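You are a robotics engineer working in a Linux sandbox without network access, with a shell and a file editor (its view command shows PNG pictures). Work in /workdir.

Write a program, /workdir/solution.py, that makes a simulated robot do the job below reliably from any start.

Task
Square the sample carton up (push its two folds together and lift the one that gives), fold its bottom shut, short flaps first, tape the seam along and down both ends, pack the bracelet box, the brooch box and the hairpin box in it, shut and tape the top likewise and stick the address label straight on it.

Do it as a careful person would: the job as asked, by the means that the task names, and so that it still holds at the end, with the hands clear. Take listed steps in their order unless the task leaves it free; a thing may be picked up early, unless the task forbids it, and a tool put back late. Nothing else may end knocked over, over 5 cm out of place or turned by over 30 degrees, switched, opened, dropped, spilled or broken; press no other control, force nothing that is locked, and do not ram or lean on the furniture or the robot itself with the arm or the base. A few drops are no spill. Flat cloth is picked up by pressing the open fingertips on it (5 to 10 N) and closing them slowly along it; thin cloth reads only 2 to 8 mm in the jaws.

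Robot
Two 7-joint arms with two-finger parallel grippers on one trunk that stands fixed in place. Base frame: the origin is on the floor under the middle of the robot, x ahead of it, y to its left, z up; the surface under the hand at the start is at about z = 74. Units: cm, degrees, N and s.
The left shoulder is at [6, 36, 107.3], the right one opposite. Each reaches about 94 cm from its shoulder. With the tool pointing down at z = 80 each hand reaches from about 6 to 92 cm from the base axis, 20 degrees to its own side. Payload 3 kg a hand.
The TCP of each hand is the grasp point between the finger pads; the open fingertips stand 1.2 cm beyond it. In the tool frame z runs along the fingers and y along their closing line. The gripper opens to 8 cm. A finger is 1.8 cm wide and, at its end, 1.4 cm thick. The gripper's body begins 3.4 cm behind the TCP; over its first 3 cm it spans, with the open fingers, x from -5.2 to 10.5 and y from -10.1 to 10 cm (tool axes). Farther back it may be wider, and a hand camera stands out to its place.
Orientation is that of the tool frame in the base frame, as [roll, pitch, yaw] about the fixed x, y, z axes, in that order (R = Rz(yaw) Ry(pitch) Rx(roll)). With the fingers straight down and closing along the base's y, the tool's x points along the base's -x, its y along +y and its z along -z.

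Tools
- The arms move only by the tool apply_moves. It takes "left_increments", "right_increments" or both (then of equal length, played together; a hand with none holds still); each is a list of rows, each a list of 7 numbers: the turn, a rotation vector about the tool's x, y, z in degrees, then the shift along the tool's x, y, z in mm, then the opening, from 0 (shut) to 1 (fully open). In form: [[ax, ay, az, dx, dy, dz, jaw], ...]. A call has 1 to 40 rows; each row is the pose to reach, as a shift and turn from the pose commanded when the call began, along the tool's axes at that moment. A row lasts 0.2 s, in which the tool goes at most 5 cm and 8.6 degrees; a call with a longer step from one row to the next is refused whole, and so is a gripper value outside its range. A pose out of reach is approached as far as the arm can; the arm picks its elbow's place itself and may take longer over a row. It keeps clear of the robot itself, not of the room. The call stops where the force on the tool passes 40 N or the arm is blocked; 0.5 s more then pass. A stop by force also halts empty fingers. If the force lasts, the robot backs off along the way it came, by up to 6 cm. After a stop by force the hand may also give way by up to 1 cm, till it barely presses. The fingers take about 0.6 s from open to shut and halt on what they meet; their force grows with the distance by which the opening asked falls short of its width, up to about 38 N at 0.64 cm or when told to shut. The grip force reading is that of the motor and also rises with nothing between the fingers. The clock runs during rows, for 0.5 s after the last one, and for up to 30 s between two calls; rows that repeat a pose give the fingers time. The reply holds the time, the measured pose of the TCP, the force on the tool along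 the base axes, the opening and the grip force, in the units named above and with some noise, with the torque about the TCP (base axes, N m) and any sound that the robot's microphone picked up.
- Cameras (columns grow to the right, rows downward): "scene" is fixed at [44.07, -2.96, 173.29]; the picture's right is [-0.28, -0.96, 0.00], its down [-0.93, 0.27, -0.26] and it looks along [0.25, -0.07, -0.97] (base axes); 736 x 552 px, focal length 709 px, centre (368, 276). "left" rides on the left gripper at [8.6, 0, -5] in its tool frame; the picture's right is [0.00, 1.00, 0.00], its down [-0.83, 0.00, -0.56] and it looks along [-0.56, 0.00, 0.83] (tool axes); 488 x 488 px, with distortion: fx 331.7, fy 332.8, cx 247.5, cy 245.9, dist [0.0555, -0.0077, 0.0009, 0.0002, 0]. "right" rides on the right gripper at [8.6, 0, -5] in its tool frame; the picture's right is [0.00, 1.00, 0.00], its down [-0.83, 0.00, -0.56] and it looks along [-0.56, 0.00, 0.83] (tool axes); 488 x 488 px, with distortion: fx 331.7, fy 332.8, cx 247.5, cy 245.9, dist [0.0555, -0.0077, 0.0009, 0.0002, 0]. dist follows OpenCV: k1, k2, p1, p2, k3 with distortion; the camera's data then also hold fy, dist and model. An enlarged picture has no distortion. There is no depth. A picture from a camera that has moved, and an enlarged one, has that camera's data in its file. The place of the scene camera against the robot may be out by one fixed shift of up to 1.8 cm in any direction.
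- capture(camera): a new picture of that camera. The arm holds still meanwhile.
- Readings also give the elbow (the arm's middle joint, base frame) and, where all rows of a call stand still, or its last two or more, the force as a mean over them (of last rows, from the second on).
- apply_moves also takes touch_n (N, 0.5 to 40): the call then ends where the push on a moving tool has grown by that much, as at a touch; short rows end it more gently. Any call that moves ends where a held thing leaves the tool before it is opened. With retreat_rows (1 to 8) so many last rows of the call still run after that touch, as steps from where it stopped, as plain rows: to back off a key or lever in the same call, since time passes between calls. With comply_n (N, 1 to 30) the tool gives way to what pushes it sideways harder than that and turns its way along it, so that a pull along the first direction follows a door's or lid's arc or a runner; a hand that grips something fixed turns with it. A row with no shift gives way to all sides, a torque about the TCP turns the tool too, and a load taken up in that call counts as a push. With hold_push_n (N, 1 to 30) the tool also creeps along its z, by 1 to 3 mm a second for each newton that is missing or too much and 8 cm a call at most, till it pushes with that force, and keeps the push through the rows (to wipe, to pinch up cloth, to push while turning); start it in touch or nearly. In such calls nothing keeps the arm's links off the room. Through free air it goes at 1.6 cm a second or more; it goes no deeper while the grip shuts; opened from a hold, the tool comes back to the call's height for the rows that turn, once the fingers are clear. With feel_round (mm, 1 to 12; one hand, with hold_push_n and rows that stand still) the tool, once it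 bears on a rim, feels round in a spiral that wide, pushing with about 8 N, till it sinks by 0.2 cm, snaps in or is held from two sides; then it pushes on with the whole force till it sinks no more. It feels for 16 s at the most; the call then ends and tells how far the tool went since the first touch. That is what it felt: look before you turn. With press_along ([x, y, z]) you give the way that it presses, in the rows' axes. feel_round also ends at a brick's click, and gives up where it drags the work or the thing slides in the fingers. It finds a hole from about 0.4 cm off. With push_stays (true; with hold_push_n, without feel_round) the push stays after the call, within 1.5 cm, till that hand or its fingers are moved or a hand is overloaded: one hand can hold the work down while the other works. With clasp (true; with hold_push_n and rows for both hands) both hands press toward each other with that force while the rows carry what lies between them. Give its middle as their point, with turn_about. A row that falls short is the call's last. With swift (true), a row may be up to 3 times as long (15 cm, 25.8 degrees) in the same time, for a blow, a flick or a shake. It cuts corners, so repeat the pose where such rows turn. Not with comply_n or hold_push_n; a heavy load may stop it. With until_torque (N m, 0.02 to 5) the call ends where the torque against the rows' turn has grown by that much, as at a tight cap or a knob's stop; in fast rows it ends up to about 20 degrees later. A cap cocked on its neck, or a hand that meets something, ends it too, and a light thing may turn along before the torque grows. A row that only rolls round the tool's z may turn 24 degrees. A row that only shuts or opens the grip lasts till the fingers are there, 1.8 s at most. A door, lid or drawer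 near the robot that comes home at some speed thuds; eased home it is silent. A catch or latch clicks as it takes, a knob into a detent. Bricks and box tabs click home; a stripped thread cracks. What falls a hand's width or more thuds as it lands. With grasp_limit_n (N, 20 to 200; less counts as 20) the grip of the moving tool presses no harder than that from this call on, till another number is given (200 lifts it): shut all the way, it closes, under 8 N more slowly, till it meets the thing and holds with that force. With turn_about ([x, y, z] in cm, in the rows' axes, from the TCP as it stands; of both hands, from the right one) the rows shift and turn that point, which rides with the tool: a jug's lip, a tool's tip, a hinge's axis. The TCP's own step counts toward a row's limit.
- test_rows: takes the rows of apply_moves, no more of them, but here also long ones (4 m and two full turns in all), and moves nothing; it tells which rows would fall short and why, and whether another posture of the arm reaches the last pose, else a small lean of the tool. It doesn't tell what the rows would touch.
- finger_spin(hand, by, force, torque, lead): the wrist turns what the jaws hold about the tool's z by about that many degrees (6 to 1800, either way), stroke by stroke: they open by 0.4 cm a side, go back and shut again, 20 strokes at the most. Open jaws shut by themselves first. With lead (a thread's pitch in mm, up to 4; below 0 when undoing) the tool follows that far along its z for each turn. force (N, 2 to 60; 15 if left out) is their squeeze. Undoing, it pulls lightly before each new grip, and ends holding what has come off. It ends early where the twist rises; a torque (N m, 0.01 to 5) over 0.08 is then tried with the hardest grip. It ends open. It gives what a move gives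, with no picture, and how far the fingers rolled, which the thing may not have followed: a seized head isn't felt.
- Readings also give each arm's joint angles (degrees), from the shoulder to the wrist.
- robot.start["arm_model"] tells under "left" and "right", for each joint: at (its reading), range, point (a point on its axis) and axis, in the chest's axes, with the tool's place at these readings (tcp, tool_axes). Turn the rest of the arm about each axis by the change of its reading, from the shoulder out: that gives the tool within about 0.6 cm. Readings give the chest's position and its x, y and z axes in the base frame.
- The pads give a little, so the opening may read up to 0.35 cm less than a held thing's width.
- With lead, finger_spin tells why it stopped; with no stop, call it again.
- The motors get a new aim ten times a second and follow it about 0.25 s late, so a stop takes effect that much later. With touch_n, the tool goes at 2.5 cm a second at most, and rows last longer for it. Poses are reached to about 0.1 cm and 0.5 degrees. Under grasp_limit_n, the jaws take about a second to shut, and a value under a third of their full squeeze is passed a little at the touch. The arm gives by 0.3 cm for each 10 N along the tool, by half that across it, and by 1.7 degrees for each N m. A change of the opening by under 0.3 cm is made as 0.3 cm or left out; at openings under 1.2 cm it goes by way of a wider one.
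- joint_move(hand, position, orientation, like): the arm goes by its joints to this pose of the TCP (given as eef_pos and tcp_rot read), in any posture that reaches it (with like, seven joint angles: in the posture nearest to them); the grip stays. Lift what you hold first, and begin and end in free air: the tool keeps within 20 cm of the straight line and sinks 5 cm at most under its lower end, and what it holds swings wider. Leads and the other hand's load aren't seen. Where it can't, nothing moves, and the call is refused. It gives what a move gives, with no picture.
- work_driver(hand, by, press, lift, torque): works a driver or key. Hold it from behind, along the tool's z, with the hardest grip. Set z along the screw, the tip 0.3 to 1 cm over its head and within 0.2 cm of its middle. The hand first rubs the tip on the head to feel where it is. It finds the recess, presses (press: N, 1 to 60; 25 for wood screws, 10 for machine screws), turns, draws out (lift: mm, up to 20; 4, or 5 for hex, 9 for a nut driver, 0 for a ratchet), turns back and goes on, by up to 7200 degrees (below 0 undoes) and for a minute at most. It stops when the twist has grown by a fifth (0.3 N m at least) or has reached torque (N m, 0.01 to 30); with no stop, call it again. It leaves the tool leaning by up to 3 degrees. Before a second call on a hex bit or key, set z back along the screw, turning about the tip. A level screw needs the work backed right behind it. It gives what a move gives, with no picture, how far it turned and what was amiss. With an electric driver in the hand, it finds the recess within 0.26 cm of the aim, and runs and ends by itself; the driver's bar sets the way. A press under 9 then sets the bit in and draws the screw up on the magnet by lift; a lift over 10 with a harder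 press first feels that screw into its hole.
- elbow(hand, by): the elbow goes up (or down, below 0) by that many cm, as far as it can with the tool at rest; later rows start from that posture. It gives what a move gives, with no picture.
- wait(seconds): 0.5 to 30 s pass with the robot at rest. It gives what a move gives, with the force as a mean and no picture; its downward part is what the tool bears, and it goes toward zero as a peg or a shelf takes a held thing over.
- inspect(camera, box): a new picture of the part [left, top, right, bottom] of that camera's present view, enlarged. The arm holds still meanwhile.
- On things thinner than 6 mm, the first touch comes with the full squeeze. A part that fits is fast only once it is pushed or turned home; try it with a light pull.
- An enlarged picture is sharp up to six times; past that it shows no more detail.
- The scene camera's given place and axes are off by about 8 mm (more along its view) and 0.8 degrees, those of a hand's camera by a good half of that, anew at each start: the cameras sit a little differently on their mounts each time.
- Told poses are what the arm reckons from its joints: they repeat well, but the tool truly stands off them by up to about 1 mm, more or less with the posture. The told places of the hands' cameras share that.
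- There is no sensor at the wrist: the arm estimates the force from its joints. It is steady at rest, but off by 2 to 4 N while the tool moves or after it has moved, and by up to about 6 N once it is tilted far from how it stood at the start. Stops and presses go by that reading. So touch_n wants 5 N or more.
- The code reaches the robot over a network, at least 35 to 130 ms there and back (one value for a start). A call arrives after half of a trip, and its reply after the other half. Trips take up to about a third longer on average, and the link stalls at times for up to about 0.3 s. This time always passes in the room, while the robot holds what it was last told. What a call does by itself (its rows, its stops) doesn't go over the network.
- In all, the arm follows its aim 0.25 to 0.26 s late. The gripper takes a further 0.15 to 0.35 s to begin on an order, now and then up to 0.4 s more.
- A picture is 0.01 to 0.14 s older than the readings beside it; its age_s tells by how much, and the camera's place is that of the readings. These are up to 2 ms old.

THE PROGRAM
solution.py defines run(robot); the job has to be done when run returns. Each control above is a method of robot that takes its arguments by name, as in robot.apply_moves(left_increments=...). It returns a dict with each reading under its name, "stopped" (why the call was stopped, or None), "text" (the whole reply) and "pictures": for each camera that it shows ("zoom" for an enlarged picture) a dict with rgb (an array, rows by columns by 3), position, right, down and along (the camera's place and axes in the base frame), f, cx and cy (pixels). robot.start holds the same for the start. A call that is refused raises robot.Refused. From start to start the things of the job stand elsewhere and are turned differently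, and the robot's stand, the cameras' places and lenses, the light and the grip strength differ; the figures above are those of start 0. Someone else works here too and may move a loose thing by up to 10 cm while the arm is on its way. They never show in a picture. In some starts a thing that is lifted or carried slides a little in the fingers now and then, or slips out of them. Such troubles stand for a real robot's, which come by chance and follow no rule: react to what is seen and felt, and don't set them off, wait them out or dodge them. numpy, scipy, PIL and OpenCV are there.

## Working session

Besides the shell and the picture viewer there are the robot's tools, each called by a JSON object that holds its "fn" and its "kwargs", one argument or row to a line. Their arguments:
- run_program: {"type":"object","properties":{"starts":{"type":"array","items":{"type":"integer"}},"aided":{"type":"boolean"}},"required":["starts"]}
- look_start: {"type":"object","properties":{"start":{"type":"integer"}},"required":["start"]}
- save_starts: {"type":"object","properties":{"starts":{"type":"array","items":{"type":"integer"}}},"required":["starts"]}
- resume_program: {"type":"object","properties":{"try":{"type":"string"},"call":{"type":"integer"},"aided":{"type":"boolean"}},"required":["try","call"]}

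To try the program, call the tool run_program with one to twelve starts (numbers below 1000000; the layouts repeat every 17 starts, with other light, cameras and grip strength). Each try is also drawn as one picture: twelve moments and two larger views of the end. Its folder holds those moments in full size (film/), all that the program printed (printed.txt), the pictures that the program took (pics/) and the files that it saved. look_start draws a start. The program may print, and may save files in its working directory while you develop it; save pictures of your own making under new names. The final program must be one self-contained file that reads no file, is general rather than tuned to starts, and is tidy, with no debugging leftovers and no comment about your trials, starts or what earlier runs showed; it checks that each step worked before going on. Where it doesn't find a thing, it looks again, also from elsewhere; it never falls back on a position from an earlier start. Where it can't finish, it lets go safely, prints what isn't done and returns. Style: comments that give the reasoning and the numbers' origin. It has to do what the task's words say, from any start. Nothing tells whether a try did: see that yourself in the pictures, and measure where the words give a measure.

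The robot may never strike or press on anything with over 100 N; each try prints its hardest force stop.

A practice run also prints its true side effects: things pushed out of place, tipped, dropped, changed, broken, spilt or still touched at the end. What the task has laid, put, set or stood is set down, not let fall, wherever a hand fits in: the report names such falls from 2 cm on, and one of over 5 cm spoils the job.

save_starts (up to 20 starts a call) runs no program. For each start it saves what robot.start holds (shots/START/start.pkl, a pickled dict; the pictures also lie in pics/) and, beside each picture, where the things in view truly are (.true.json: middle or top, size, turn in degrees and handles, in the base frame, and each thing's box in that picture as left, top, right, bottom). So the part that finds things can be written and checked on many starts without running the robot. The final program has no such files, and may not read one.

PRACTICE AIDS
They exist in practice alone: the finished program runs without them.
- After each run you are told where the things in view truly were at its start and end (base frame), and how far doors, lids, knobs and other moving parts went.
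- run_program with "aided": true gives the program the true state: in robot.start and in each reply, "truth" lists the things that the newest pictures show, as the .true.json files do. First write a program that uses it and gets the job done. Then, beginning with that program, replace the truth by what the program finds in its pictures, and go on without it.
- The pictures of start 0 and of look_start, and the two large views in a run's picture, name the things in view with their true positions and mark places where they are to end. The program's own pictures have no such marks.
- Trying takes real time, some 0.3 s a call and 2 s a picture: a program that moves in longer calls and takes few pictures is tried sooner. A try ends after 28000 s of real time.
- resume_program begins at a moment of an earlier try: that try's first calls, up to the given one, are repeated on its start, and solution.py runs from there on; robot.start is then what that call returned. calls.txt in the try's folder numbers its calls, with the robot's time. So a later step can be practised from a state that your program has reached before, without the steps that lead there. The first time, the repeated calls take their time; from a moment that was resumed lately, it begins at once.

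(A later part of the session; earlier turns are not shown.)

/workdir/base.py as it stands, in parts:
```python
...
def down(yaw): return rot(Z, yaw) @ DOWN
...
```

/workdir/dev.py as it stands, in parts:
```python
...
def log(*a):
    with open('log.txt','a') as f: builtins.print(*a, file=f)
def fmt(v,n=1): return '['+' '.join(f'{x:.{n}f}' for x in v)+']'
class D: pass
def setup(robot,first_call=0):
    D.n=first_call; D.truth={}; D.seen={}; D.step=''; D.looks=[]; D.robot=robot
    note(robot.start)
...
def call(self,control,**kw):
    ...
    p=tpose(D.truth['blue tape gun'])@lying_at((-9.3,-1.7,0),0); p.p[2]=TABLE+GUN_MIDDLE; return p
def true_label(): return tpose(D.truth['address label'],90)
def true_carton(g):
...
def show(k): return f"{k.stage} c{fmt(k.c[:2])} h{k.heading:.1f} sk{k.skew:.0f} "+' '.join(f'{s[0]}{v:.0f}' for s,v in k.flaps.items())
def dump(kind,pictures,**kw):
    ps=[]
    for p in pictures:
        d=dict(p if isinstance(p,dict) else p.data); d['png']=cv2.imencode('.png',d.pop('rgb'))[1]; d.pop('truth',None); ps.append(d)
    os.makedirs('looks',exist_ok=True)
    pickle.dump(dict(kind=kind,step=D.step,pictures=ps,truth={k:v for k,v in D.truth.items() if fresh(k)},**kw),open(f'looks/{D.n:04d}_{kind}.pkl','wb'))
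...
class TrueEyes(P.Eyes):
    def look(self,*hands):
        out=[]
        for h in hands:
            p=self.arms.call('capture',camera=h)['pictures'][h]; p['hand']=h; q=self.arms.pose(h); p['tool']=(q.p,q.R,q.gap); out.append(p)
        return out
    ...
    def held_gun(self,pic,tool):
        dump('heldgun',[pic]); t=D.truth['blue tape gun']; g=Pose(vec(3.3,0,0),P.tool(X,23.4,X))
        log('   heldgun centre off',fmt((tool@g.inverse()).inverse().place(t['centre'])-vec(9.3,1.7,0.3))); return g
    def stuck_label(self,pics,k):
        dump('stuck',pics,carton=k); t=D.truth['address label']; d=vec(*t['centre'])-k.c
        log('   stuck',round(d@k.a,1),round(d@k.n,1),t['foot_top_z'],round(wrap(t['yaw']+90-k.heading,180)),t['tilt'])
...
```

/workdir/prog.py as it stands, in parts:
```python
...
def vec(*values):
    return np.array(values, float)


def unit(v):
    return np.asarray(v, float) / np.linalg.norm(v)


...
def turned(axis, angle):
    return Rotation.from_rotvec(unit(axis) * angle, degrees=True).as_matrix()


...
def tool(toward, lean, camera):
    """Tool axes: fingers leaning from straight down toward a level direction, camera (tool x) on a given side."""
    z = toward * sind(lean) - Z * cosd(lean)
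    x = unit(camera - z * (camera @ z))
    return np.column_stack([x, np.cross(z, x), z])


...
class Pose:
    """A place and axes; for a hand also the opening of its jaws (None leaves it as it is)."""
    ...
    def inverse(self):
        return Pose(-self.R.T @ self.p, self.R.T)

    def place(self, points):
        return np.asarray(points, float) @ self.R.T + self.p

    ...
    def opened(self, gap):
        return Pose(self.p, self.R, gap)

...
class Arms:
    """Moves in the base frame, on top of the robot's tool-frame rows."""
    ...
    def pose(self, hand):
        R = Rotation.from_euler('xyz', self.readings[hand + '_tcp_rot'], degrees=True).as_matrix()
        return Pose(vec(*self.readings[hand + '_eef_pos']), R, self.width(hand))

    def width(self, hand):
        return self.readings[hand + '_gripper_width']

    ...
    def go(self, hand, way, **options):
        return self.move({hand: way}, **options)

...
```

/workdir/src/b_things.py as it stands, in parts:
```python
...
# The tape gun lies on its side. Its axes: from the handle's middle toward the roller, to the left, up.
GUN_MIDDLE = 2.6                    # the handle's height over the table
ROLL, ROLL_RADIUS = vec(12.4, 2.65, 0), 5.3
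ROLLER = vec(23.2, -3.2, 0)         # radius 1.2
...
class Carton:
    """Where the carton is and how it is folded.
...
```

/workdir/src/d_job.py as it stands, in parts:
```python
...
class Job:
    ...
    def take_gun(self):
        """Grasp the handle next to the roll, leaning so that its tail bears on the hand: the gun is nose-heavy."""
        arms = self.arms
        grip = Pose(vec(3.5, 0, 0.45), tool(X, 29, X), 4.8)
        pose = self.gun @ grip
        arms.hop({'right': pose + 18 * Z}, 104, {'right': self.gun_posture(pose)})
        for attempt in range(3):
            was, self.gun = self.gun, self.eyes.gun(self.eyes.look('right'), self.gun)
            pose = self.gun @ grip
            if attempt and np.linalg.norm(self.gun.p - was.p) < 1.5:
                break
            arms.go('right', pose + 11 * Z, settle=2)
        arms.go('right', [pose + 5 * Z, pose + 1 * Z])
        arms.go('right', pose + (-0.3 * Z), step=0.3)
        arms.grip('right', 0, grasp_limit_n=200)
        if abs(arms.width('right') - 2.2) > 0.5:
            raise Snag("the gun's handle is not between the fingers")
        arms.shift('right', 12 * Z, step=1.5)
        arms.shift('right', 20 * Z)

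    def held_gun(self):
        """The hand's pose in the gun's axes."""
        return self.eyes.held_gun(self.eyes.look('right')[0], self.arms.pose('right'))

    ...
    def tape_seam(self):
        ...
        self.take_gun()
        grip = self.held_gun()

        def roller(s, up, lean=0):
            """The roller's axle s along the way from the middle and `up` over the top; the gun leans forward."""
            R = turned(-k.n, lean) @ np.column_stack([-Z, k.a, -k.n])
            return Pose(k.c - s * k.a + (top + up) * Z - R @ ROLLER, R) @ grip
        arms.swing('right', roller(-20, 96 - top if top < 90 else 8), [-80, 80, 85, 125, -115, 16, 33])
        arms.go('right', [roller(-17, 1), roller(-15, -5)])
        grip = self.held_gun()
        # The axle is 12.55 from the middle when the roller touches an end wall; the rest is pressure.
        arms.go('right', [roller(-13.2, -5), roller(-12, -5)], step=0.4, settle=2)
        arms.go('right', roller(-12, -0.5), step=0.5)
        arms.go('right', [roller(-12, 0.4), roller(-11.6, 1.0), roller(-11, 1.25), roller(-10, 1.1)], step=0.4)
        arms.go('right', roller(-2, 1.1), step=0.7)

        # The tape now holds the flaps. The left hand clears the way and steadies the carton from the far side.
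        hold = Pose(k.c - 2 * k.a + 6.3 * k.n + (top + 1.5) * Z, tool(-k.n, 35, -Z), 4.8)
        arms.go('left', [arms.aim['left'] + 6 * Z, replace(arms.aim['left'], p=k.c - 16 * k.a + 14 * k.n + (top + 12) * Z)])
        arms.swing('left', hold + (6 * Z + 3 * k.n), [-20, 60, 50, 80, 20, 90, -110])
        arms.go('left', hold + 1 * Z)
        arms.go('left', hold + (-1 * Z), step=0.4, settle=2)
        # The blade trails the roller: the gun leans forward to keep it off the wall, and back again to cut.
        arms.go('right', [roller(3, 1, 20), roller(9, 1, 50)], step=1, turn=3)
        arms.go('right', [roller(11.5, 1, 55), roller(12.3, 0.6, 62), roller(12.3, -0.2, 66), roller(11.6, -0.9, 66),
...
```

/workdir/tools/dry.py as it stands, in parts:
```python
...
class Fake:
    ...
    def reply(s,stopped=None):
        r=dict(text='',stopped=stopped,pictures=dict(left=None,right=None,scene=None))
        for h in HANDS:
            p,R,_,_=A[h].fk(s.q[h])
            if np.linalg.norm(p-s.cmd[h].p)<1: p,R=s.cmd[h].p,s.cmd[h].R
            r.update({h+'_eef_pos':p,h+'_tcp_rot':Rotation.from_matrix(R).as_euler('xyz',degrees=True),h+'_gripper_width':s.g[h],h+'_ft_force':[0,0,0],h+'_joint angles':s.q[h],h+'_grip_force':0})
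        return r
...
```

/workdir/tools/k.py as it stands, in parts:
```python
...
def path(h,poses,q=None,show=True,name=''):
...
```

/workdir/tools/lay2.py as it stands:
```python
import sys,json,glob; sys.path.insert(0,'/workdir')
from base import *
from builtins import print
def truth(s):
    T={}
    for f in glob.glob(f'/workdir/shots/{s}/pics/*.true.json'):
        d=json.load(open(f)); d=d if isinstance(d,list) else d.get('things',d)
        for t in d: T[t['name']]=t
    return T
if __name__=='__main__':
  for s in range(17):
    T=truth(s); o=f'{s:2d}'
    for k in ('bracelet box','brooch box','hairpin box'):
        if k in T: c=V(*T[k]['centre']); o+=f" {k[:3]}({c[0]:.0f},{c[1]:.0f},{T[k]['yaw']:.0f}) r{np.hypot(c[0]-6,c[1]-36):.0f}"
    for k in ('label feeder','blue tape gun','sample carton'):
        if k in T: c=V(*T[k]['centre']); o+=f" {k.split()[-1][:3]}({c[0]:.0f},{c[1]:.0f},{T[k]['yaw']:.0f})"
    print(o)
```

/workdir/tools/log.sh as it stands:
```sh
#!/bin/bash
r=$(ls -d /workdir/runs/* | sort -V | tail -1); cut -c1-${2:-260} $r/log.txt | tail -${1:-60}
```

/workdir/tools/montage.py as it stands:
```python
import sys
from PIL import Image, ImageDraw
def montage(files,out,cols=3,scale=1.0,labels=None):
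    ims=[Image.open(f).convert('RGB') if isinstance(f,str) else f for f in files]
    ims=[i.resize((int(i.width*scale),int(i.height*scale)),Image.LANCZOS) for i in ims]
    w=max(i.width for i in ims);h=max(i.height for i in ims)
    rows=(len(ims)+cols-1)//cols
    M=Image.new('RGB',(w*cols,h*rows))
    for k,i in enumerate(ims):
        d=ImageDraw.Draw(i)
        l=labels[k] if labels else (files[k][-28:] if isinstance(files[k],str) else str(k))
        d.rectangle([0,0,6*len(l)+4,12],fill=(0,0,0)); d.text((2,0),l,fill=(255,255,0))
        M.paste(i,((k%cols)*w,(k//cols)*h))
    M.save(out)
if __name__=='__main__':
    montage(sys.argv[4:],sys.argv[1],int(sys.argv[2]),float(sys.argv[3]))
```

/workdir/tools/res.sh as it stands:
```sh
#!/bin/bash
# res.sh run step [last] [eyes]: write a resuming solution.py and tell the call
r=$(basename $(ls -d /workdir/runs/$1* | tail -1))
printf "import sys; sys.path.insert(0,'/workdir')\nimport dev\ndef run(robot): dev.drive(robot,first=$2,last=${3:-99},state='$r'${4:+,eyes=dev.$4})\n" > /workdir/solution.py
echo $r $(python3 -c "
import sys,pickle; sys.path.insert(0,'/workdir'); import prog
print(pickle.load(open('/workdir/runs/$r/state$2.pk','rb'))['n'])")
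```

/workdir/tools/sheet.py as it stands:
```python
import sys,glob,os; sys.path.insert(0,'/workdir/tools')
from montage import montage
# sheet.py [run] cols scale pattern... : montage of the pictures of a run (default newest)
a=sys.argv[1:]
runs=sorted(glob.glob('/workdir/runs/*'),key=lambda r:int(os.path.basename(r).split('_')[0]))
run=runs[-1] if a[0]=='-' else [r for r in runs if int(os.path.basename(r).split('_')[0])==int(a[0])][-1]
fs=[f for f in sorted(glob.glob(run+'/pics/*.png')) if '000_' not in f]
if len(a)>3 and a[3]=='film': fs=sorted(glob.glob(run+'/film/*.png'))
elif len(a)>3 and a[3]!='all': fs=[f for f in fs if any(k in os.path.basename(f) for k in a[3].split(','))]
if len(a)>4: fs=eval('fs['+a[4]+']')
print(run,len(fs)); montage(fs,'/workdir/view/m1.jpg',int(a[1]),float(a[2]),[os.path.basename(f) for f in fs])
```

View /workdir/view/m1.jpg

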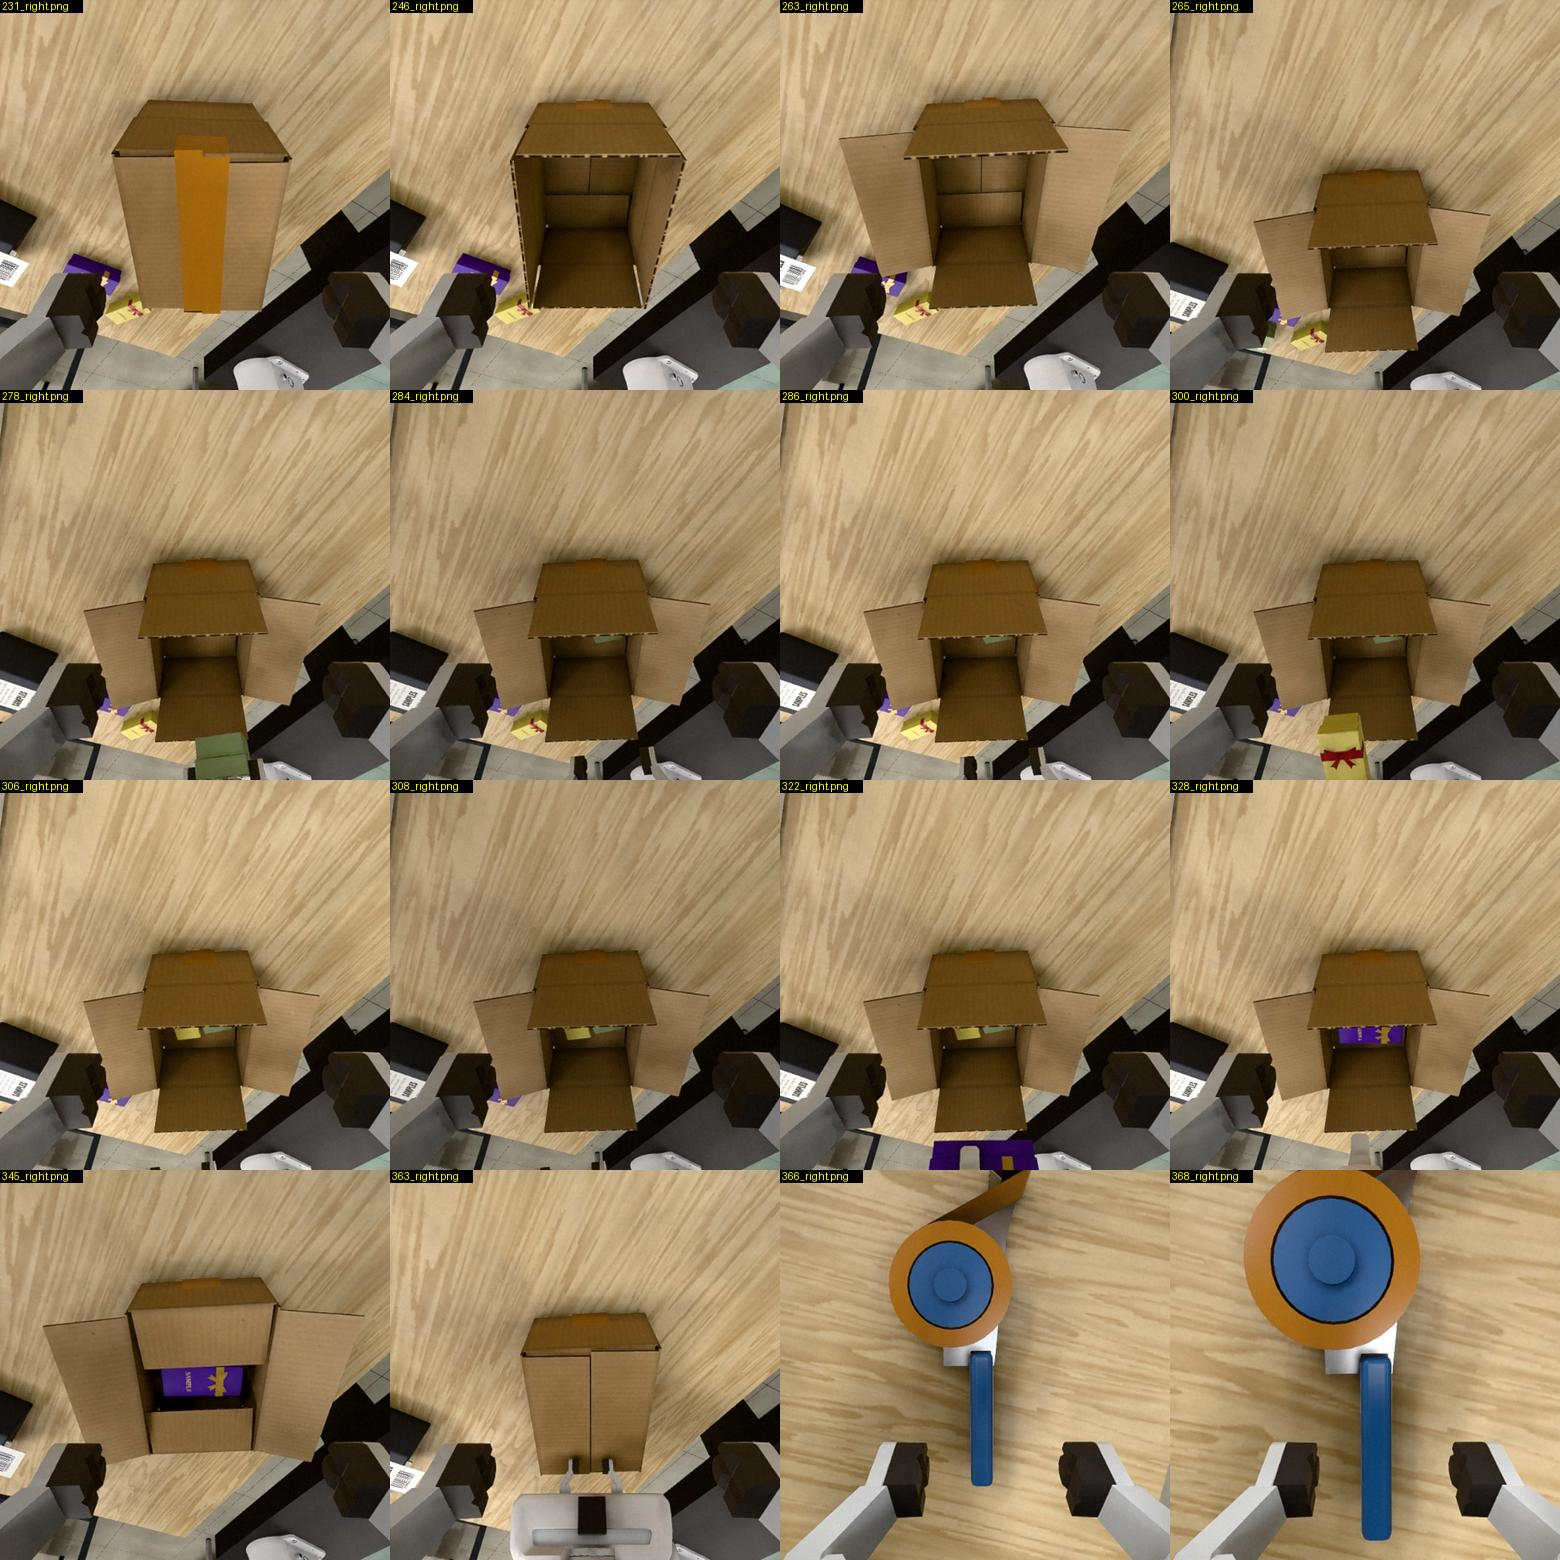

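```bash
cd /workdir; python3 - <<'E'
s=open('src/b_things.py').read()
s=s.replace("GUN_MIDDLE = 2.6 ","GUN_MIDDLE = 2.9 ")
open('src/b_things.py','w').write(s)
s=open('src/d_job.py').read()
s=s.replace("grip = Pose(vec(3.5, 0, 0.45), tool(X, 29, X), 4.8)","grip = Pose(vec(3.5, 0, 0.15), tool(X, 29, X), 4.8)")
open('src/d_job.py','w').write(s)
s=open('dev.py').read()
old=s[s.index("        dump('heldgun'"):s.index("    def stuck_label")]
s=s.replace(old,"""        g=true_held(tool); dump('heldgun',[pic],true=g); log('   heldgun',fmt(g.p,2),round(math.degrees(math.asin(g.R[0,2])),1)); return g
""")
s=s.replace("def true_label()","""def true_held(tl):
    t=D.truth['blue tape gun']; h,c=tl.inverse().place([t['handles'][0],t['centre']]); u=unit((c-h)*(1,0,1)); v=-Y
    return Pose((h+c-9.3*u)/2*(1,0,1),np.column_stack([u,v,np.cross(u,v)])).inverse()
def true_label()""")
open('dev.py','w').write(s)
E
cat > exp.py <<'E'
import dev
from dev import *
def firstwall(robot,depth,off,low=-5):
    arms=Arms(robot); dev.setup(robot,159); eyes=TrueEyes(arms)
    k=Carton(vec(55.0,-10.9,0),-58,'bottom up',87); top=k.rim+0.2
    arms.aim['right']=arms.aim['right'].opened(0)
    grip=eyes.held_gun(eyes.look('right')[0],arms.pose('right'))
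    def roller(s, up, lean=0):
        R = turned(-k.n, lean) @ np.column_stack([-Z, k.a, -k.n])
        return Pose(k.c - s * k.a + off*k.n+ (top + up) * Z - R @ ROLLER, R) @ grip
    arms.go('right',roller(-14,low),settle=2)
    for s in np.arange(-13,depth+0.01,0.3): arms.go('right',roller(s,low),step=0.4,settle=2)
    for z in np.arange(low+1,-0.9,1): arms.go('right',roller(depth,z),step=0.5,settle=2)
    for q in ((-11.9,-0.3),(-12, 0.4),(-11.6, 1.0),(-11, 1.25),(-10, 1.1),(-8,1.1),(-6,1.1),(-4,1.1),(-2,1.1)): arms.go('right',roller(*q),step=0.4,settle=2)
    eyes.held_gun(eyes.look('right')[0],arms.pose('right')); arms.call('capture',camera='scene'); log(show(true_carton(k)))
E
cat > solution.py <<'E'
import sys; sys.path.insert(0,'/workdir')
import exp
def run(robot): exp.firstwall(robot,-11.2,0)
E
```

```text
(no output)
```

{"fn": "resume_program", "kwargs": {
  "try": "069_start4",
  "call": 159,
  "aided": true
}}

```text
start 4: the program ran to its end; ended at 370 s after 24 calls; force stops 0; side effects: sample carton back bottom is still touched; sample carton front bottom is still touched; sample gun is still touched; picture: runs/071_start4/film.png
truly, at the start (base frame, cm): sample carton middle [66.5, -14.0, 74.2], turned -93.0 degrees; bracelet box middle [68.0, 6.8, 75.6], turned 150.0 degrees; sample carton inside top [62.3, -13.8, 81.8], turned -93.0 degrees; brooch box middle [51.8, 11.8, 75.8], turned -61.0 degrees; hairpin box middle [51.0, 26.4, 75.5], turned 151.0 degrees; address label middle [78.5, 17.6, 81.5], turned -98.0 degrees; sample carton back bottom flap middle [57.1, -28.5, 75.1], turned to 0.0 degrees (shut 90.0, open 0.0); sample carton front bottom flap middle [57.9, -13.5, 74.2], turned to 0.0 degrees (shut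 90.0, open 0.0); sample carton left bottom flap middle [58.5, -10.1, 74.8], turned to 0.0 degrees (shut 90.0, open 0.0); sample carton back wall middle [65.7, -29.0, 75.1], turned to 178.0 degrees (shut 90.0, open 0.0); sample carton left wall middle [66.7, -10.5, 74.8], turned to 2.0 degrees (shut 90.0, open 0.0); sample carton back top flap middle [74.3, -29.5, 75.1], turned to 0.0 degrees (shut 90.0, open 0.0); label feeder middle [81.0, 17.2, 77.7], turned -98.0 degrees; sample carton front top flap middle [75.2, -14.5, 74.2], turned to 0.0 degrees (shut 90.0, open 0.0); sample carton left top flap middle [75.0, -11.0, 74.8], turned to 0.0 degrees (shut 90.0, open 0.0); blue tape gun middle [68.7, -51.2, 76.9], turned 13.0 degrees
truly, at the end (base frame, cm): bracelet box middle [62.0, 20.0, 75.6], turned 90.0 degrees; sample carton inside top [54.8, -10.7, 90.6], turned -58.0 degrees; brooch box middle [62.0, 32.0, 75.8], turned 0.0 degrees; hairpin box middle [51.0, 26.4, 75.5], turned 151.0 degrees; address label middle [78.5, 17.6, 81.5], turned -98.0 degrees; sample carton left bottom flap middle [50.9, -4.8, 90.6], turned to 92.8 degrees (shut 90.0, open 0.0); sample carton left wall middle [49.0, -1.4, 86.4], turned to 87.4 degrees (shut 90.0, open 0.0); sample carton front bottom flap middle [51.5, -12.7, 91.2], turned to 90.4 degrees (shut 90.0, open 0.0); sample carton back bottom flap middle [58.4, -9.2, 91.2], turned to 90.5 degrees (shut 90.0, open 0.0); blue tape gun middle [59.6, -19.0, 107.6], turned -73.0 degrees; sample carton back wall middle [61.6, -7.1, 86.4], turned to 92.6 degrees (shut 90.0, open 0.0); sample carton left top flap middle [49.0, -1.4, 78.2], turned to -0.9 degrees (shut 90.0, open 0.0); sample carton right bottom flap middle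 [59.0, -17.1, 90.3], turned to 98.4 degrees (shut 90.0, open 0.0); sample carton right wall middle [60.9, -20.4, 86.4], turned to 87.4 degrees (shut 90.0, open 0.0); label feeder middle [81.0, 17.2, 77.7], turned -98.0 degrees
truly, parts that move: sample carton back bottom flap turns from 90 (shut) to 0 (open) degrees: 0 at the start, 0 to 90.5 on the way, 90.5 at the end; sample carton front bottom flap turns from 90 (shut) to 0 (open) degrees: 0 at the start, 0 to 90.5 on the way, 90.4 at the end; sample carton left bottom flap turns from 90 (shut) to 0 (open) degrees: 0 at the start, 0 to 96 on the way, 92.8 at the end; sample carton back wall turns from 90 (shut) to 0 (open) degrees: 178 at the start, 92.6 to 178 on the way, 92.6 at the end; sample carton left wall turns from 90 (shut) to 0 (open) degrees: 2 at the start, 2 to 87.4 on the way, 87.4 at the end; sample carton back top flap turns from 90 (shut) to 0 (open) degrees: 0 at the start, -0.3 to 0 on the way, -0.2 at the end; sample carton front top flap turns from 90 (shut) to 0 (open) degrees: 0 at the start, 0 to 2.4 on the way, 2.4 at the end; sample carton left top flap turns from 90 (shut) to 0 (open) degrees: 0 at the start, -1 to 0 on the way, -0.9 at the end
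```

```bash
cd /workdir; tools/log.sh 34 170
```

```text
   heldgun [3.47 0.00 0.01] 26.9
#161 a R[64.2 -25.5 106.1] F[0 0 -5] w2.2 
#162 a R[63.6 -24.7 106.1] F[0 1 -5] w2.2 
#163 a R[63.5 -24.5 106.1] F[-0 1 -4] w2.2 
#164 a R[63.3 -24.3 106.1] F[1 -1 -5] w2.2 
#165 a R[63.2 -24.0 106.1] F[3 -2 -3] w2.2 
#166 a R[63.1 -23.9 106.1] F[3 -3 -3] w2.2 
#167 a R[63.0 -23.7 106.1] F[2 -3 -5] w2.2 
#168 a R[62.8 -23.4 106.1] F[4 -2 -5] w2.2 
#169 a R[62.8 -23.4 107.1] F[2 -2 -5] w2.2  heard: rip
#170 a R[62.8 -23.4 108.0] F[3 -3 -5] w2.2  heard: rip
#171 a R[62.8 -23.4 109.1] F[2 -2 -6] w2.2 
#172 a R[62.7 -23.4 110.1] F[2 -2 -5] w2.2  heard: rip
#173 a R[63.1 -23.8 110.8] F[-0 1 -5] w2.2 
#174 a R[63.1 -23.9 111.5] F[2 0 -5] w2.2 
#175 a R[62.8 -23.5 112.1] F[2 -0 -6] w2.2 
#176 a R[62.6 -23.2 112.5] F[2 -2 -3] w2.2  heard: rip
#177 a R[62.1 -22.4 112.4] F[4 -4 3] w2.3 
#178 a R[61.1 -20.7 112.3] F[4 -3 0] w2.5 
#179 a R[60.1 -19.0 112.3] F[4 -6 -1] w2.7 
#180 a R[58.9 -17.2 112.4] F[3 -2 2] w2.9 
#181 a R[57.7 -15.4 112.6] F[1 -0 7] w3.1 
   heldgun [3.53 0.00 0.11] 21.9
bottom up c[55.0 -10.9] h-58.0 sk87 l93 r98 n90 f90
```

```bash
cd /workdir; cat > exp.py <<'E'
import dev
from dev import *
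def firstwall(robot,passes):
    arms=Arms(robot); dev.setup(robot,159); eyes=TrueEyes(arms)
    k=Carton(vec(55.0,-10.9,0),-58,'bottom up',87); top=k.rim+0.2
    arms.aim['right']=arms.aim['right'].opened(0)
    for depth,off,low in passes:
        grip=eyes.held_gun(eyes.look('right')[0],arms.pose('right'))
        def roller(s, up, lean=0):
            R = turned(-k.n, lean) @ np.column_stack([-Z, k.a, -k.n])
            return Pose(k.c - s * k.a + off*k.n+ (top + up) * Z - R @ ROLLER, R) @ grip
        log('pass',depth,off,low)
        arms.go('right',roller(-14,low),settle=2)
        arms.go('right',roller(depth,low),step=0.4,settle=2)
        arms.go('right',roller(depth,low+2),step=0.5,settle=2)
        arms.go('right',roller(-14,low+2),settle=2)
    arms.call('capture',camera='scene'); log(show(true_carton(k)))
E
cat > solution.py <<'E'
import sys; sys.path.insert(0,'/workdir')
import exp
def run(robot): exp.firstwall(robot,[(-11.4,2.2,-4),(-11.4,-2.2,-4),(-11.4,1.8,-4),(-11.4,-1.8,-4),(-12.5,0,-4),(-12.35,0,-4),(-12.2,0,-4),(-12.0,0,-4),(-11.4,1.4,-6),(-11.4,-1.4,-8),(-11.4,0,-8)])
E
```

```text
(no output)
```

{"fn": "resume_program", "kwargs": {
  "try": "069_start4",
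  "call": 159,
  "aided": true
}}

```text
start 4: the program ran to its end; ended at 411 s after 56 calls; force stops 0; side effects: sample carton back bottom is still touched; sample carton front bottom is still touched; sample gun is still touched; picture: runs/072_start4/film.png
truly, at the start (base frame, cm): sample carton middle [66.5, -14.0, 74.2], turned -93.0 degrees; bracelet box middle [68.0, 6.8, 75.6], turned 150.0 degrees; sample carton inside top [62.3, -13.8, 81.8], turned -93.0 degrees; brooch box middle [51.8, 11.8, 75.8], turned -61.0 degrees; hairpin box middle [51.0, 26.4, 75.5], turned 151.0 degrees; address label middle [78.5, 17.6, 81.5], turned -98.0 degrees; sample carton back bottom flap middle [57.1, -28.5, 75.1], turned to 0.0 degrees (shut 90.0, open 0.0); sample carton front bottom flap middle [57.9, -13.5, 74.2], turned to 0.0 degrees (shut 90.0, open 0.0); sample carton left bottom flap middle [58.5, -10.1, 74.8], turned to 0.0 degrees (shut 90.0, open 0.0); sample carton back wall middle [65.7, -29.0, 75.1], turned to 178.0 degrees (shut 90.0, open 0.0); sample carton left wall middle [66.7, -10.5, 74.8], turned to 2.0 degrees (shut 90.0, open 0.0); sample carton back top flap middle [74.3, -29.5, 75.1], turned to 0.0 degrees (shut 90.0, open 0.0); label feeder middle [81.0, 17.2, 77.7], turned -98.0 degrees; sample carton front top flap middle [75.2, -14.5, 74.2], turned to 0.0 degrees (shut 90.0, open 0.0); sample carton left top flap middle [75.0, -11.0, 74.8], turned to 0.0 degrees (shut 90.0, open 0.0); blue tape gun middle [68.7, -51.2, 76.9], turned 13.0 degrees
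truly, at the end (base frame, cm): sample carton middle [48.3, -14.7, 86.4], turned -58.0 degrees; bracelet box middle [62.0, 20.0, 75.6], turned 90.0 degrees; sample carton inside top [54.8, -10.7, 90.6], turned -58.0 degrees; brooch box middle [62.0, 32.0, 75.8], turned 0.0 degrees; hairpin box middle [51.0, 26.4, 75.5], turned 151.0 degrees; address label middle [78.5, 17.6, 81.5], turned -98.0 degrees; sample carton left bottom flap middle [50.9, -4.8, 90.5], turned to 95.2 degrees (shut 90.0, open 0.0); sample carton left wall middle [49.0, -1.4, 86.4], turned to 87.4 degrees (shut 90.0, open 0.0); sample carton front bottom flap middle [51.5, -12.7, 91.2], turned to 90.4 degrees (shut 90.0, open 0.0); sample carton back bottom flap middle [58.4, -9.2, 91.2], turned to 90.5 degrees (shut 90.0, open 0.0); blue tape gun middle [65.1, -27.0, 99.2], turned -4.0 degrees; sample carton back wall middle [61.6, -7.1, 86.4], turned to 92.6 degrees (shut 90.0, open 0.0); sample carton left top flap middle [49.0, -1.4, 78.2], turned to -0.9 degrees (shut 90.0, open 0.0); sample carton right bottom flap middle [59.0, -17.1, 90.3], turned to 98.3 degrees (shut 90.0, open 0.0); sample carton right wall middle [60.9, -20.4, 86.4], turned to 87.4 degrees (shut 90.0, open 0.0); label feeder middle [81.0, 17.2, 77.7], turned -98.0 degrees
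truly, parts that move: sample carton back bottom flap turns from 90 (shut) to 0 (open) degrees: 0 at the start, 0 to 90.5 on the way, 90.5 at the end; sample carton front bottom flap turns from 90 (shut) to 0 (open) degrees: 0 at the start, 0 to 90.4 on the way, 90.4 at the end; sample carton left bottom flap turns from 90 (shut) to 0 (open) degrees: 0 at the start, 0 to 95.7 on the way, 95.2 at the end; sample carton back wall turns from 90 (shut) to 0 (open) degrees: 178 at the start, 92.6 to 178 on the way, 92.6 at the end; sample carton left wall turns from 90 (shut) to 0 (open) degrees: 2 at the start, 2 to 87.4 on the way, 87.4 at the end; sample carton back top flap turns from 90 (shut) to 0 (open) degrees: 0 at the start, 0 to 0 on the way, 0 at the end; sample carton front top flap turns from 90 (shut) to 0 (open) degrees: 0 at the start, 0 to 0 on the way, 0 at the end; sample carton left top flap turns from 90 (shut) to 0 (open) degrees: 0 at the start, -0.9 to 0 on the way, -0.9 at the end
```

```bash
cd /workdir; tools/log.sh 80 170 | sed 's/^#[0-9]* a R\[[^]]*\]//; s/w2.2//' | tr '\n' ' ' | sed 's/   heldgun/\n/g'
```

```text
 [3.47 0.00 0.00] 26.9 pass -11.4 2.2 -4  F[-0 1 -5]    F[2 -3 -6]    F[3 -2 -6]    F[-0 2 -4]   
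 [3.37 0.00 0.03] 26.1 pass -11.4 -2.2 -4  F[1 2 -5]    F[4 -3 -5]    F[3 -3 -6]    F[-1 2 -4]   
 [3.35 0.00 0.03] 25.8 pass -11.4 1.8 -4  F[-1 1 -4]    F[3 -4 -5]    F[2 -3 -6]    F[-0 1 -5]   
 [3.30 0.00 0.01] 26.0 pass -11.4 -1.8 -4  F[1 1 -5]    F[3 -3 -5]    F[1 -2 -6]    F[0 1 -6]   
 [3.23 0.00 -0.00] 25.8 pass -12.5 0 -4  F[0 2 -4]    F[0 1 -5]    F[0 1 -3]    F[-1 2 -5]   
 [3.22 0.00 0.05] 26.0 pass -12.35 0 -4  F[-1 2 -4]    F[1 -1 -4]    F[1 0 -5]    F[1 2 -5]   
 [3.22 0.00 0.04] 25.8 pass -12.2 0 -4  F[-1 1 -4]    F[2 -1 -4]    F[1 -1 -5]    F[0 1 -4]   
 [3.26 0.00 0.04] 25.6 pass -12.0 0 -4  F[0 -0 -5]    F[2 -2 -6]    F[1 -1 -5]    F[0 2 -6]   
 [3.20 0.00 0.04] 26.0 pass -11.4 1.4 -6  F[-0 1 -3]    F[2 -4 -5]    F[2 -2 -7]   heard: rip  F[-1 2 -5]   
 [3.21 0.00 0.02] 25.7 pass -11.4 -1.4 -8  F[0 2 -4]   heard: snap  F[3 -3 -5]    F[1 -3 -6]    F[-0 2 -5]   
 [3.15 0.00 0.04] 25.0 pass -11.4 0 -8  F[-1 1 -3]    F[3 -3 -4]    F[1 -3 -6]    F[-0 2 -5]   bottom up c[55.0 -10.9] h-58.0 sk87 l95 r98 n90 f90 
```

```bash
cd /workdir
python3 - <<'E'
s=open('src/d_job.py').read()
old=s[s.index("        # The axle is 12.55 from"):s.index("        # The tape now holds the flaps.")]
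new='''        # The axle is 12.55 from the middle when the roller touches an end wall; the rest is pressure. Sideways
        # the gun yields in the jaws at about 5 N, so the way leads ever deeper to keep that force up.
        arms.go('right', [roller(-13.2, -5.3, 6), roller(-11.5, -5.3, 6)], step=0.4, settle=2)
        arms.go('right', roller(-10.9, -0.7, 6), step=0.4, settle=1)
        # The roller would catch on the flaps' edge: it passes 0.5 cm over it and then comes down.
        arms.go('right', [roller(-12.2, -0.3, 3), roller(-12.2, 0.8), roller(-11.6, 1.7), roller(-10.6, 1.7)], step=0.4)
        arms.go('right', roller(-10.6, 1.0), step=0.3, settle=2)
        arms.go('right', roller(-2, 1.0), step=0.7)

'''
s=s.replace(old,new)
s=s.replace("arms.go('right', [roller(-17, 1), roller(-15, -5)])","arms.go('right', [roller(-17, 1), roller(-15, -5.3, 6)])")
open('src/d_job.py','w').write(s)
s=open('dev.py').read()
s=s.replace("""w{self.width(h):.1f}\"""","""w{self.width(h):.1f}"+(f"/{rep[h+'_grip_force']:.0f}" if rep[h+'_grip_force']>3 else '')""")
open('dev.py','w').write(s)
E
tools/res.sh 069 8 8
```

```text
069_start4 145
```

{"fn": "resume_program", "kwargs": {
  "try": "069_start4",
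  "call": 145,
  "aided": true
}}

```text
start 4: the program ran to its end; ended at 418 s after 46 calls; force stops 0; side effects: none; picture: runs/073_start4/film.png
truly, at the start (base frame, cm): sample carton middle [66.5, -14.0, 74.2], turned -93.0 degrees; bracelet box middle [68.0, 6.8, 75.6], turned 150.0 degrees; sample carton inside top [62.3, -13.8, 81.8], turned -93.0 degrees; brooch box middle [51.8, 11.8, 75.8], turned -61.0 degrees; hairpin box middle [51.0, 26.4, 75.5], turned 151.0 degrees; address label middle [78.5, 17.6, 81.5], turned -98.0 degrees; sample carton back bottom flap middle [57.1, -28.5, 75.1], turned to 0.0 degrees (shut 90.0, open 0.0); sample carton front bottom flap middle [57.9, -13.5, 74.2], turned to 0.0 degrees (shut 90.0, open 0.0); sample carton left bottom flap middle [58.5, -10.1, 74.8], turned to 0.0 degrees (shut 90.0, open 0.0); sample carton back wall middle [65.7, -29.0, 75.1], turned to 178.0 degrees (shut 90.0, open 0.0); sample carton left wall middle [66.7, -10.5, 74.8], turned to 2.0 degrees (shut 90.0, open 0.0); sample carton back top flap middle [74.3, -29.5, 75.1], turned to 0.0 degrees (shut 90.0, open 0.0); label feeder middle [81.0, 17.2, 77.7], turned -98.0 degrees; sample carton front top flap middle [75.2, -14.5, 74.2], turned to 0.0 degrees (shut 90.0, open 0.0); sample carton left top flap middle [75.0, -11.0, 74.8], turned to 0.0 degrees (shut 90.0, open 0.0); blue tape gun middle [68.7, -51.2, 76.9], turned 13.0 degrees
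truly, at the end (base frame, cm): sample carton middle [48.6, -14.6, 86.4], turned -58.0 degrees; bracelet box middle [62.0, 20.0, 75.6], turned 90.0 degrees; sample carton inside top [55.1, -10.5, 90.6], turned -58.0 degrees; brooch box middle [62.0, 32.0, 75.8], turned 0.0 degrees; hairpin box middle [51.0, 26.4, 75.5], turned 151.0 degrees; address label middle [78.5, 17.6, 81.5], turned -98.0 degrees; sample carton left bottom flap middle [51.2, -4.6, 90.5], turned to 94.9 degrees (shut 90.0, open 0.0); sample carton right bottom flap middle [59.4, -17.0, 90.3], turned to 98.1 degrees (shut 90.0, open 0.0); sample carton front bottom flap middle [51.9, -12.6, 91.2], turned to 90.4 degrees (shut 90.0, open 0.0); sample carton back bottom flap middle [58.7, -9.0, 91.2], turned to 90.5 degrees (shut 90.0, open 0.0); sample carton left wall middle [49.3, -1.3, 86.4], turned to 87.4 degrees (shut 90.0, open 0.0); sample carton right wall middle [61.3, -20.3, 86.4], turned to 87.4 degrees (shut 90.0, open 0.0); sample carton back wall middle [62.0, -7.0, 86.4], turned to 92.6 degrees (shut 90.0, open 0.0); sample carton left top flap middle [49.3, -1.3, 78.2], turned to -0.9 degrees (shut 90.0, open 0.0); sample carton right top flap middle [61.2, -20.3, 78.2], turned to 0.1 degrees (shut 90.0, open 0.0); sample carton front top flap middle [48.6, -14.6, 77.8], turned to 0.5 degrees (shut 90.0, open 0.0)
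truly, parts that move: sample carton back bottom flap turns from 90 (shut) to 0 (open) degrees: 0 at the start, 0 to 90.6 on the way, 90.5 at the end; sample carton front bottom flap turns from 90 (shut) to 0 (open) degrees: 0 at the start, 0 to 90.5 on the way, 90.4 at the end; sample carton left bottom flap turns from 90 (shut) to 0 (open) degrees: 0 at the start, 0 to 96 on the way, 94.9 at the end; sample carton back wall turns from 90 (shut) to 0 (open) degrees: 178 at the start, 92.6 to 178 on the way, 92.6 at the end; sample carton left wall turns from 90 (shut) to 0 (open) degrees: 2 at the start, 2 to 87.4 on the way, 87.4 at the end; sample carton back top flap turns from 90 (shut) to 0 (open) degrees: 0 at the start, -0.2 to 0 on the way, -0.2 at the end; sample carton front top flap turns from 90 (shut) to 0 (open) degrees: 0 at the start, 0 to 2.4 on the way, 0.5 at the end; sample carton left top flap turns from 90 (shut) to 0 (open) degrees: 0 at the start, -1 to 0 on the way, -0.9 at the end
```

```bash
cd /workdir; tools/log.sh 42 130 | head -33; cat > tools/ends.py <<'E'
import cv2,numpy as np,glob,sys
ims=[]
for r in sys.argv[1:]:
    for r in sorted(glob.glob(f'/workdir/runs/{r}*')):
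        row=[cv2.resize(cv2.imread(sorted(glob.glob(f'{r}/pics/*{h}.png'))[-1])[90:420,110:400],None,fx=1.3,fy=1.3) for h in('right','left')]
        ims.append(np.hstack(row))
if len(ims)%2 and len(ims)>1: ims.append(ims[0]*0)
cv2.imwrite('/workdir/view/m1.jpg',ims[0] if len(ims)==1 else np.vstack([np.hstack(ims[i:i+2]) for i in range(0,len(ims),2)]))
E
python3 tools/ends.py 073
```

```text
#149 a R[63.4 -54.2 88.1] F[-1 2 1] w4.8 
   gun [60.0 -54.9 76.9] 13.000000000000002
#151 a R[63.4 -54.1 78.0] F[-0 1 -1] w4.8 
#152 a R[63.4 -54.1 76.9] F[-3 -1 4] w4.8 
#153 a R[63.4 -54.1 76.8] F[-2 1 3] w2.2/28 
#154 a R[63.3 -54.1 88.7] F[-0 2 -3] w2.2/28 
#155 a R[63.4 -54.2 108.8] F[-2 1 -4] w2.2/28 
   heldgun [3.40 0.00 0.04] 27.1
#157 j R[67.2 -30.6 119.2] F[0 0 -6] w2.2/28 q[-88 63 100 126 -80 20 19] 
#158 a R[63.4 -24.6 106.2] F[-0 1 -4] w2.2/28 
   heldgun [3.40 0.00 0.03] 26.9
#160 a R[61.8 -21.8 106.1] F[2 -2 -5] w2.2/28 
#161 a R[61.4 -21.3 110.7] F[2 -3 -5] w2.3/28  heard: rip, rip
#162 a R[62.2 -22.6 112.9] F[2 1 -5] w2.2/28 
#163 a R[62.2 -22.6 112.7] F[1 -1 8] w2.2/28  heard: rip
#164 a R[57.6 -15.4 112.7] F[1 -0 9] w2.2/28  heard: rip, rip
#165 a L[58.4 10.1 103.5] F[-1 2 2] w3.4 
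#166 j L[61.8 -4.3 98.9] F[0 0 1] w3.4 q[-2 51 46 71 -2 84 -111] 
#167 a L[59.2 -5.9 93.9] F[-0 1 -0] w4.8 
#168 a L[59.3 -5.9 92.8] F[-4 7 20] w4.8 
#169 a R[43.2 7.8 107.6] F[1 2 1] w2.2/28  heard: rip, rip, rip, rip, rip
#170 a R[40.0 12.8 97.4] F[-3 5 -3] w2.4/28  heard: rip, rip, rip
#171 a R[40.0 12.8 97.4] F[-3 5 -3] w2.4/28 
#172 a R[43.5 7.3 104.0] F[-2 5 -1] w2.3/29  heard: snap
#173 a R[42.3 9.2 104.5] F[0 1 -4] w2.2/28 
#174 a R[41.6 10.4 113.1] F[-0 -0 -6] w2.2/28 
#175 a L[61.8 -4.3 99.9] F[-1 -0 1] w4.8 
#176 a R[56.6 -13.7 123.2] F[1 2 -6] w2.2/28 
#177 a L[65.6 12.2 109.9] F[2 0 0] w4.8 
   heldgun [3.21 0.00 0.08] 25.1
#179 j R[63.1 -54.3 101.0] F[-1 1 -5] w2.2/28 q[-101 54 88 124 -62 44 -175] 
   heldgun [3.22 0.00 0.08] 27.0
#181 a R[63.2 -54.2 79.1] F[-0 2 -5] w2.2/28 
```

View /workdir/view/m1.jpg

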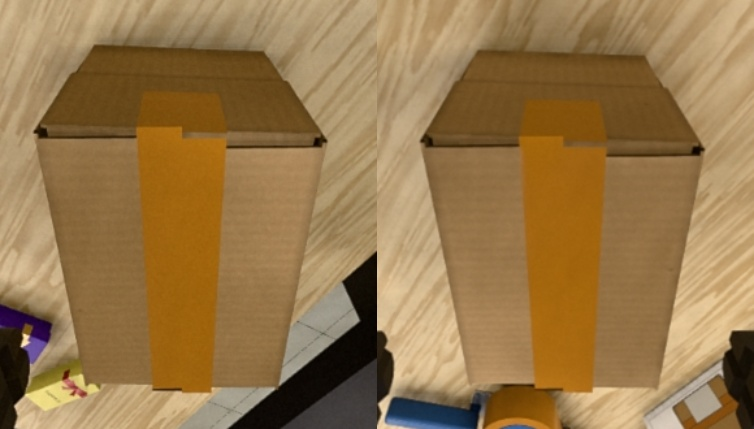

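```bash
cd /workdir; (python3 tools/dry.py "*range(0,9)" > /tmp/d1.txt & python3 tools/dry.py "*range(9,17)" > /tmp/d2.txt; wait); cat /tmp/d1.txt /tmp/d2.txt | grep -v "crease_short_flaps\|pack:56[0-9] a L \[5[0-9] -[0-9]* 81\] err0.0\|spread_long_flaps:[0-9]* j\|view_carton:[0-9]* j R\|shut_long_flaps:[0-9]* a R" | cut -c1-150 | head -90
```

```text
start 0
  ! take_box:503 j L [57 6 102] err0.0 m0 apart25 low27 q[81 18 -55 112 18 59 119]
  ! take_box:503 a L [57 6 102] err0.1 m0 apart27 low27 q[82 19 -55 112 18 59 119]
  ! take_box:504 a L [57 6 88] err0.0 m1 apart28 low14 q[81 21 -54 113 21 56 118]
start 1
start 9Traceback (most recent call last):
  File "/workdir/tools/dry.py", line 143, in <module>
    print('start',n); j=dry(n,*map(int,a[1:]),verbose='-v' in sys.argv)
                        ~~~^^^^^^^^^^^^^^^^^^^^^^^^^^^^^^^^^^^^^^^^^^^^
  File "/workdir/tools/dry.py", line 124, in dry
    try: step()
         ~~~~^^
  File "/workdir/prog.py", line 396, in survey
    self.carton = self.eyes.flat_carton(pictures)
                  ~~~~~~~~~~~~~~~~~~~~~^^^^^^^^^^
  File "/workdir/dev.py", line 79, in flat_carton
    def flat_carton(self,pics): return true_carton(Carton(0*X,0))
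                                       ~~~~~~~~~~~^^^^^^^^^^^^^^^
  File "/workdir/dev.py", line 50, in true_carton
    t=D.truth['sample carton']; a=direction(t['yaw']); n=np.cross(Z,a)
      ~~~~~~~^^^^^^^^^^^^^^^^^
KeyError: 'sample carton'
Traceback (most recent call last):
  File "/workdir/tools/dry.py", line 143, in <module>
    print('start',n); j=dry(n,*map(int,a[1:]),verbose='-v' in sys.argv)
                        ~~~^^^^^^^^^^^^^^^^^^^^^^^^^^^^^^^^^^^^^^^^^^^^
  File "/workdir/tools/dry.py", line 124, in dry
    try: step()
         ~~~~^^
  File "/workdir/prog.py", line 396, in survey
    self.carton = self.eyes.flat_carton(pictures)
                  ~~~~~~~~~~~~~~~~~~~~~^^^^^^^^^^
  File "/workdir/dev.py", line 79, in flat_carton
    def flat_carton(self,pics): return true_carton(Carton(0*X,0))
                                       ~~~~~~~~~~~^^^^^^^^^^^^^^^
  File "/workdir/dev.py", line 50, in true_carton
    t=D.truth['sample carton']; a=direction(t['yaw']); n=np.cross(Z,a)
      ~~~~~~~^^^^^^^^^^^^^^^^^
KeyError: 'sample carton'
```

```bash
cd /workdir; python3 tools/sheet.py 67 3 1 left,right 0:6; python3 tools/lay2.py
```

```text
/workdir/runs/067_start4 6
 0 bra(69,1,-71) r72 bro(57,6,-169) r60 hai(52,20,26) r48 fee(76,19,-100) gun(67,-52,-23) car(65,-18,-82)
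 1 bra(64,-7,43) r72 bro(50,20,-126) r47 hai(49,7,39) r52 fee(82,4,-65) gun(64,-63,-9)
 2 bra(70,-5,139) r76 bro(55,-10,152) r67 hai(66,8,34) r66 fee(87,-2,-84)
 3 bra(73,-12,-14) r83 bro(64,-9,126) r73 hai(70,9,-90) r69 fee(87,-1,-92) car(73,-32,-86)
 4 bra(68,7,150) r69 bro(52,12,-61) r52 hai(51,26,151) r46 fee(81,17,-98) gun(69,-51,13) car(66,-14,-93)
 5 bra(72,8,-147) r71 bro(57,6,-18) r59 hai(60,28,-96) r55 fee(85,13,-93) gun(65,-53,-8) car(62,-18,-71)
 6 bra(60,-10,-139) r71 bro(49,-10,-76) r63 hai(57,13,-44) r56 car(71,-32,-111)
 7 bra(76,2,-4) r78 bro(81,19,95) r77 hai(54,-6,-114) r64 car(76,-26,-102)
 8 bra(47,-11,102) r62 bro(65,2,123) r68 hai(50,-0,126) r57 fee(80,-0,-115) car(57,-30,-55)
 9 bra(68,-0,-85) r72 bro(65,12,116) r63 hai(66,22,-113) r61 fee(94,12,-78) gun(78,-54,-3)
10 bra(74,-2,-75) r77 bro(65,14,-99) r63 hai(51,-7,92) r63 fee(88,9,-89) car(65,-25,-94)
11 bra(74,-0,-32) r77 bro(63,-3,94) r69 hai(74,14,-169) r71 fee(91,9,-98) car(77,-22,-99)
12 bra(67,-4,-69) r73 bro(59,14,-2) r58 hai(72,16,-143) r69 gun(77,-57,18) car(63,-24,-62)
13 bra(60,-7,-177) r69 bro(46,0,-57) r53 hai(83,21,166) r79 fee(81,3,-96)
14 bra(53,11,-41) r53 bro(65,-1,37) r69 hai(59,27,178) r54 fee(83,9,-108) gun(63,-56,7) car(60,-19,-101)
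15 bra(71,11,-99) r70 bro(53,9,-12) r55 hai(69,28,110) r63 fee(88,10,-74) gun(70,-54,24) car(68,-8,-91)
16 bra(57,-14,70) r72 bro(70,-9,-6) r78 hai(69,7,11) r69 fee(84,-0,-86) car(70,-33,-108)
```

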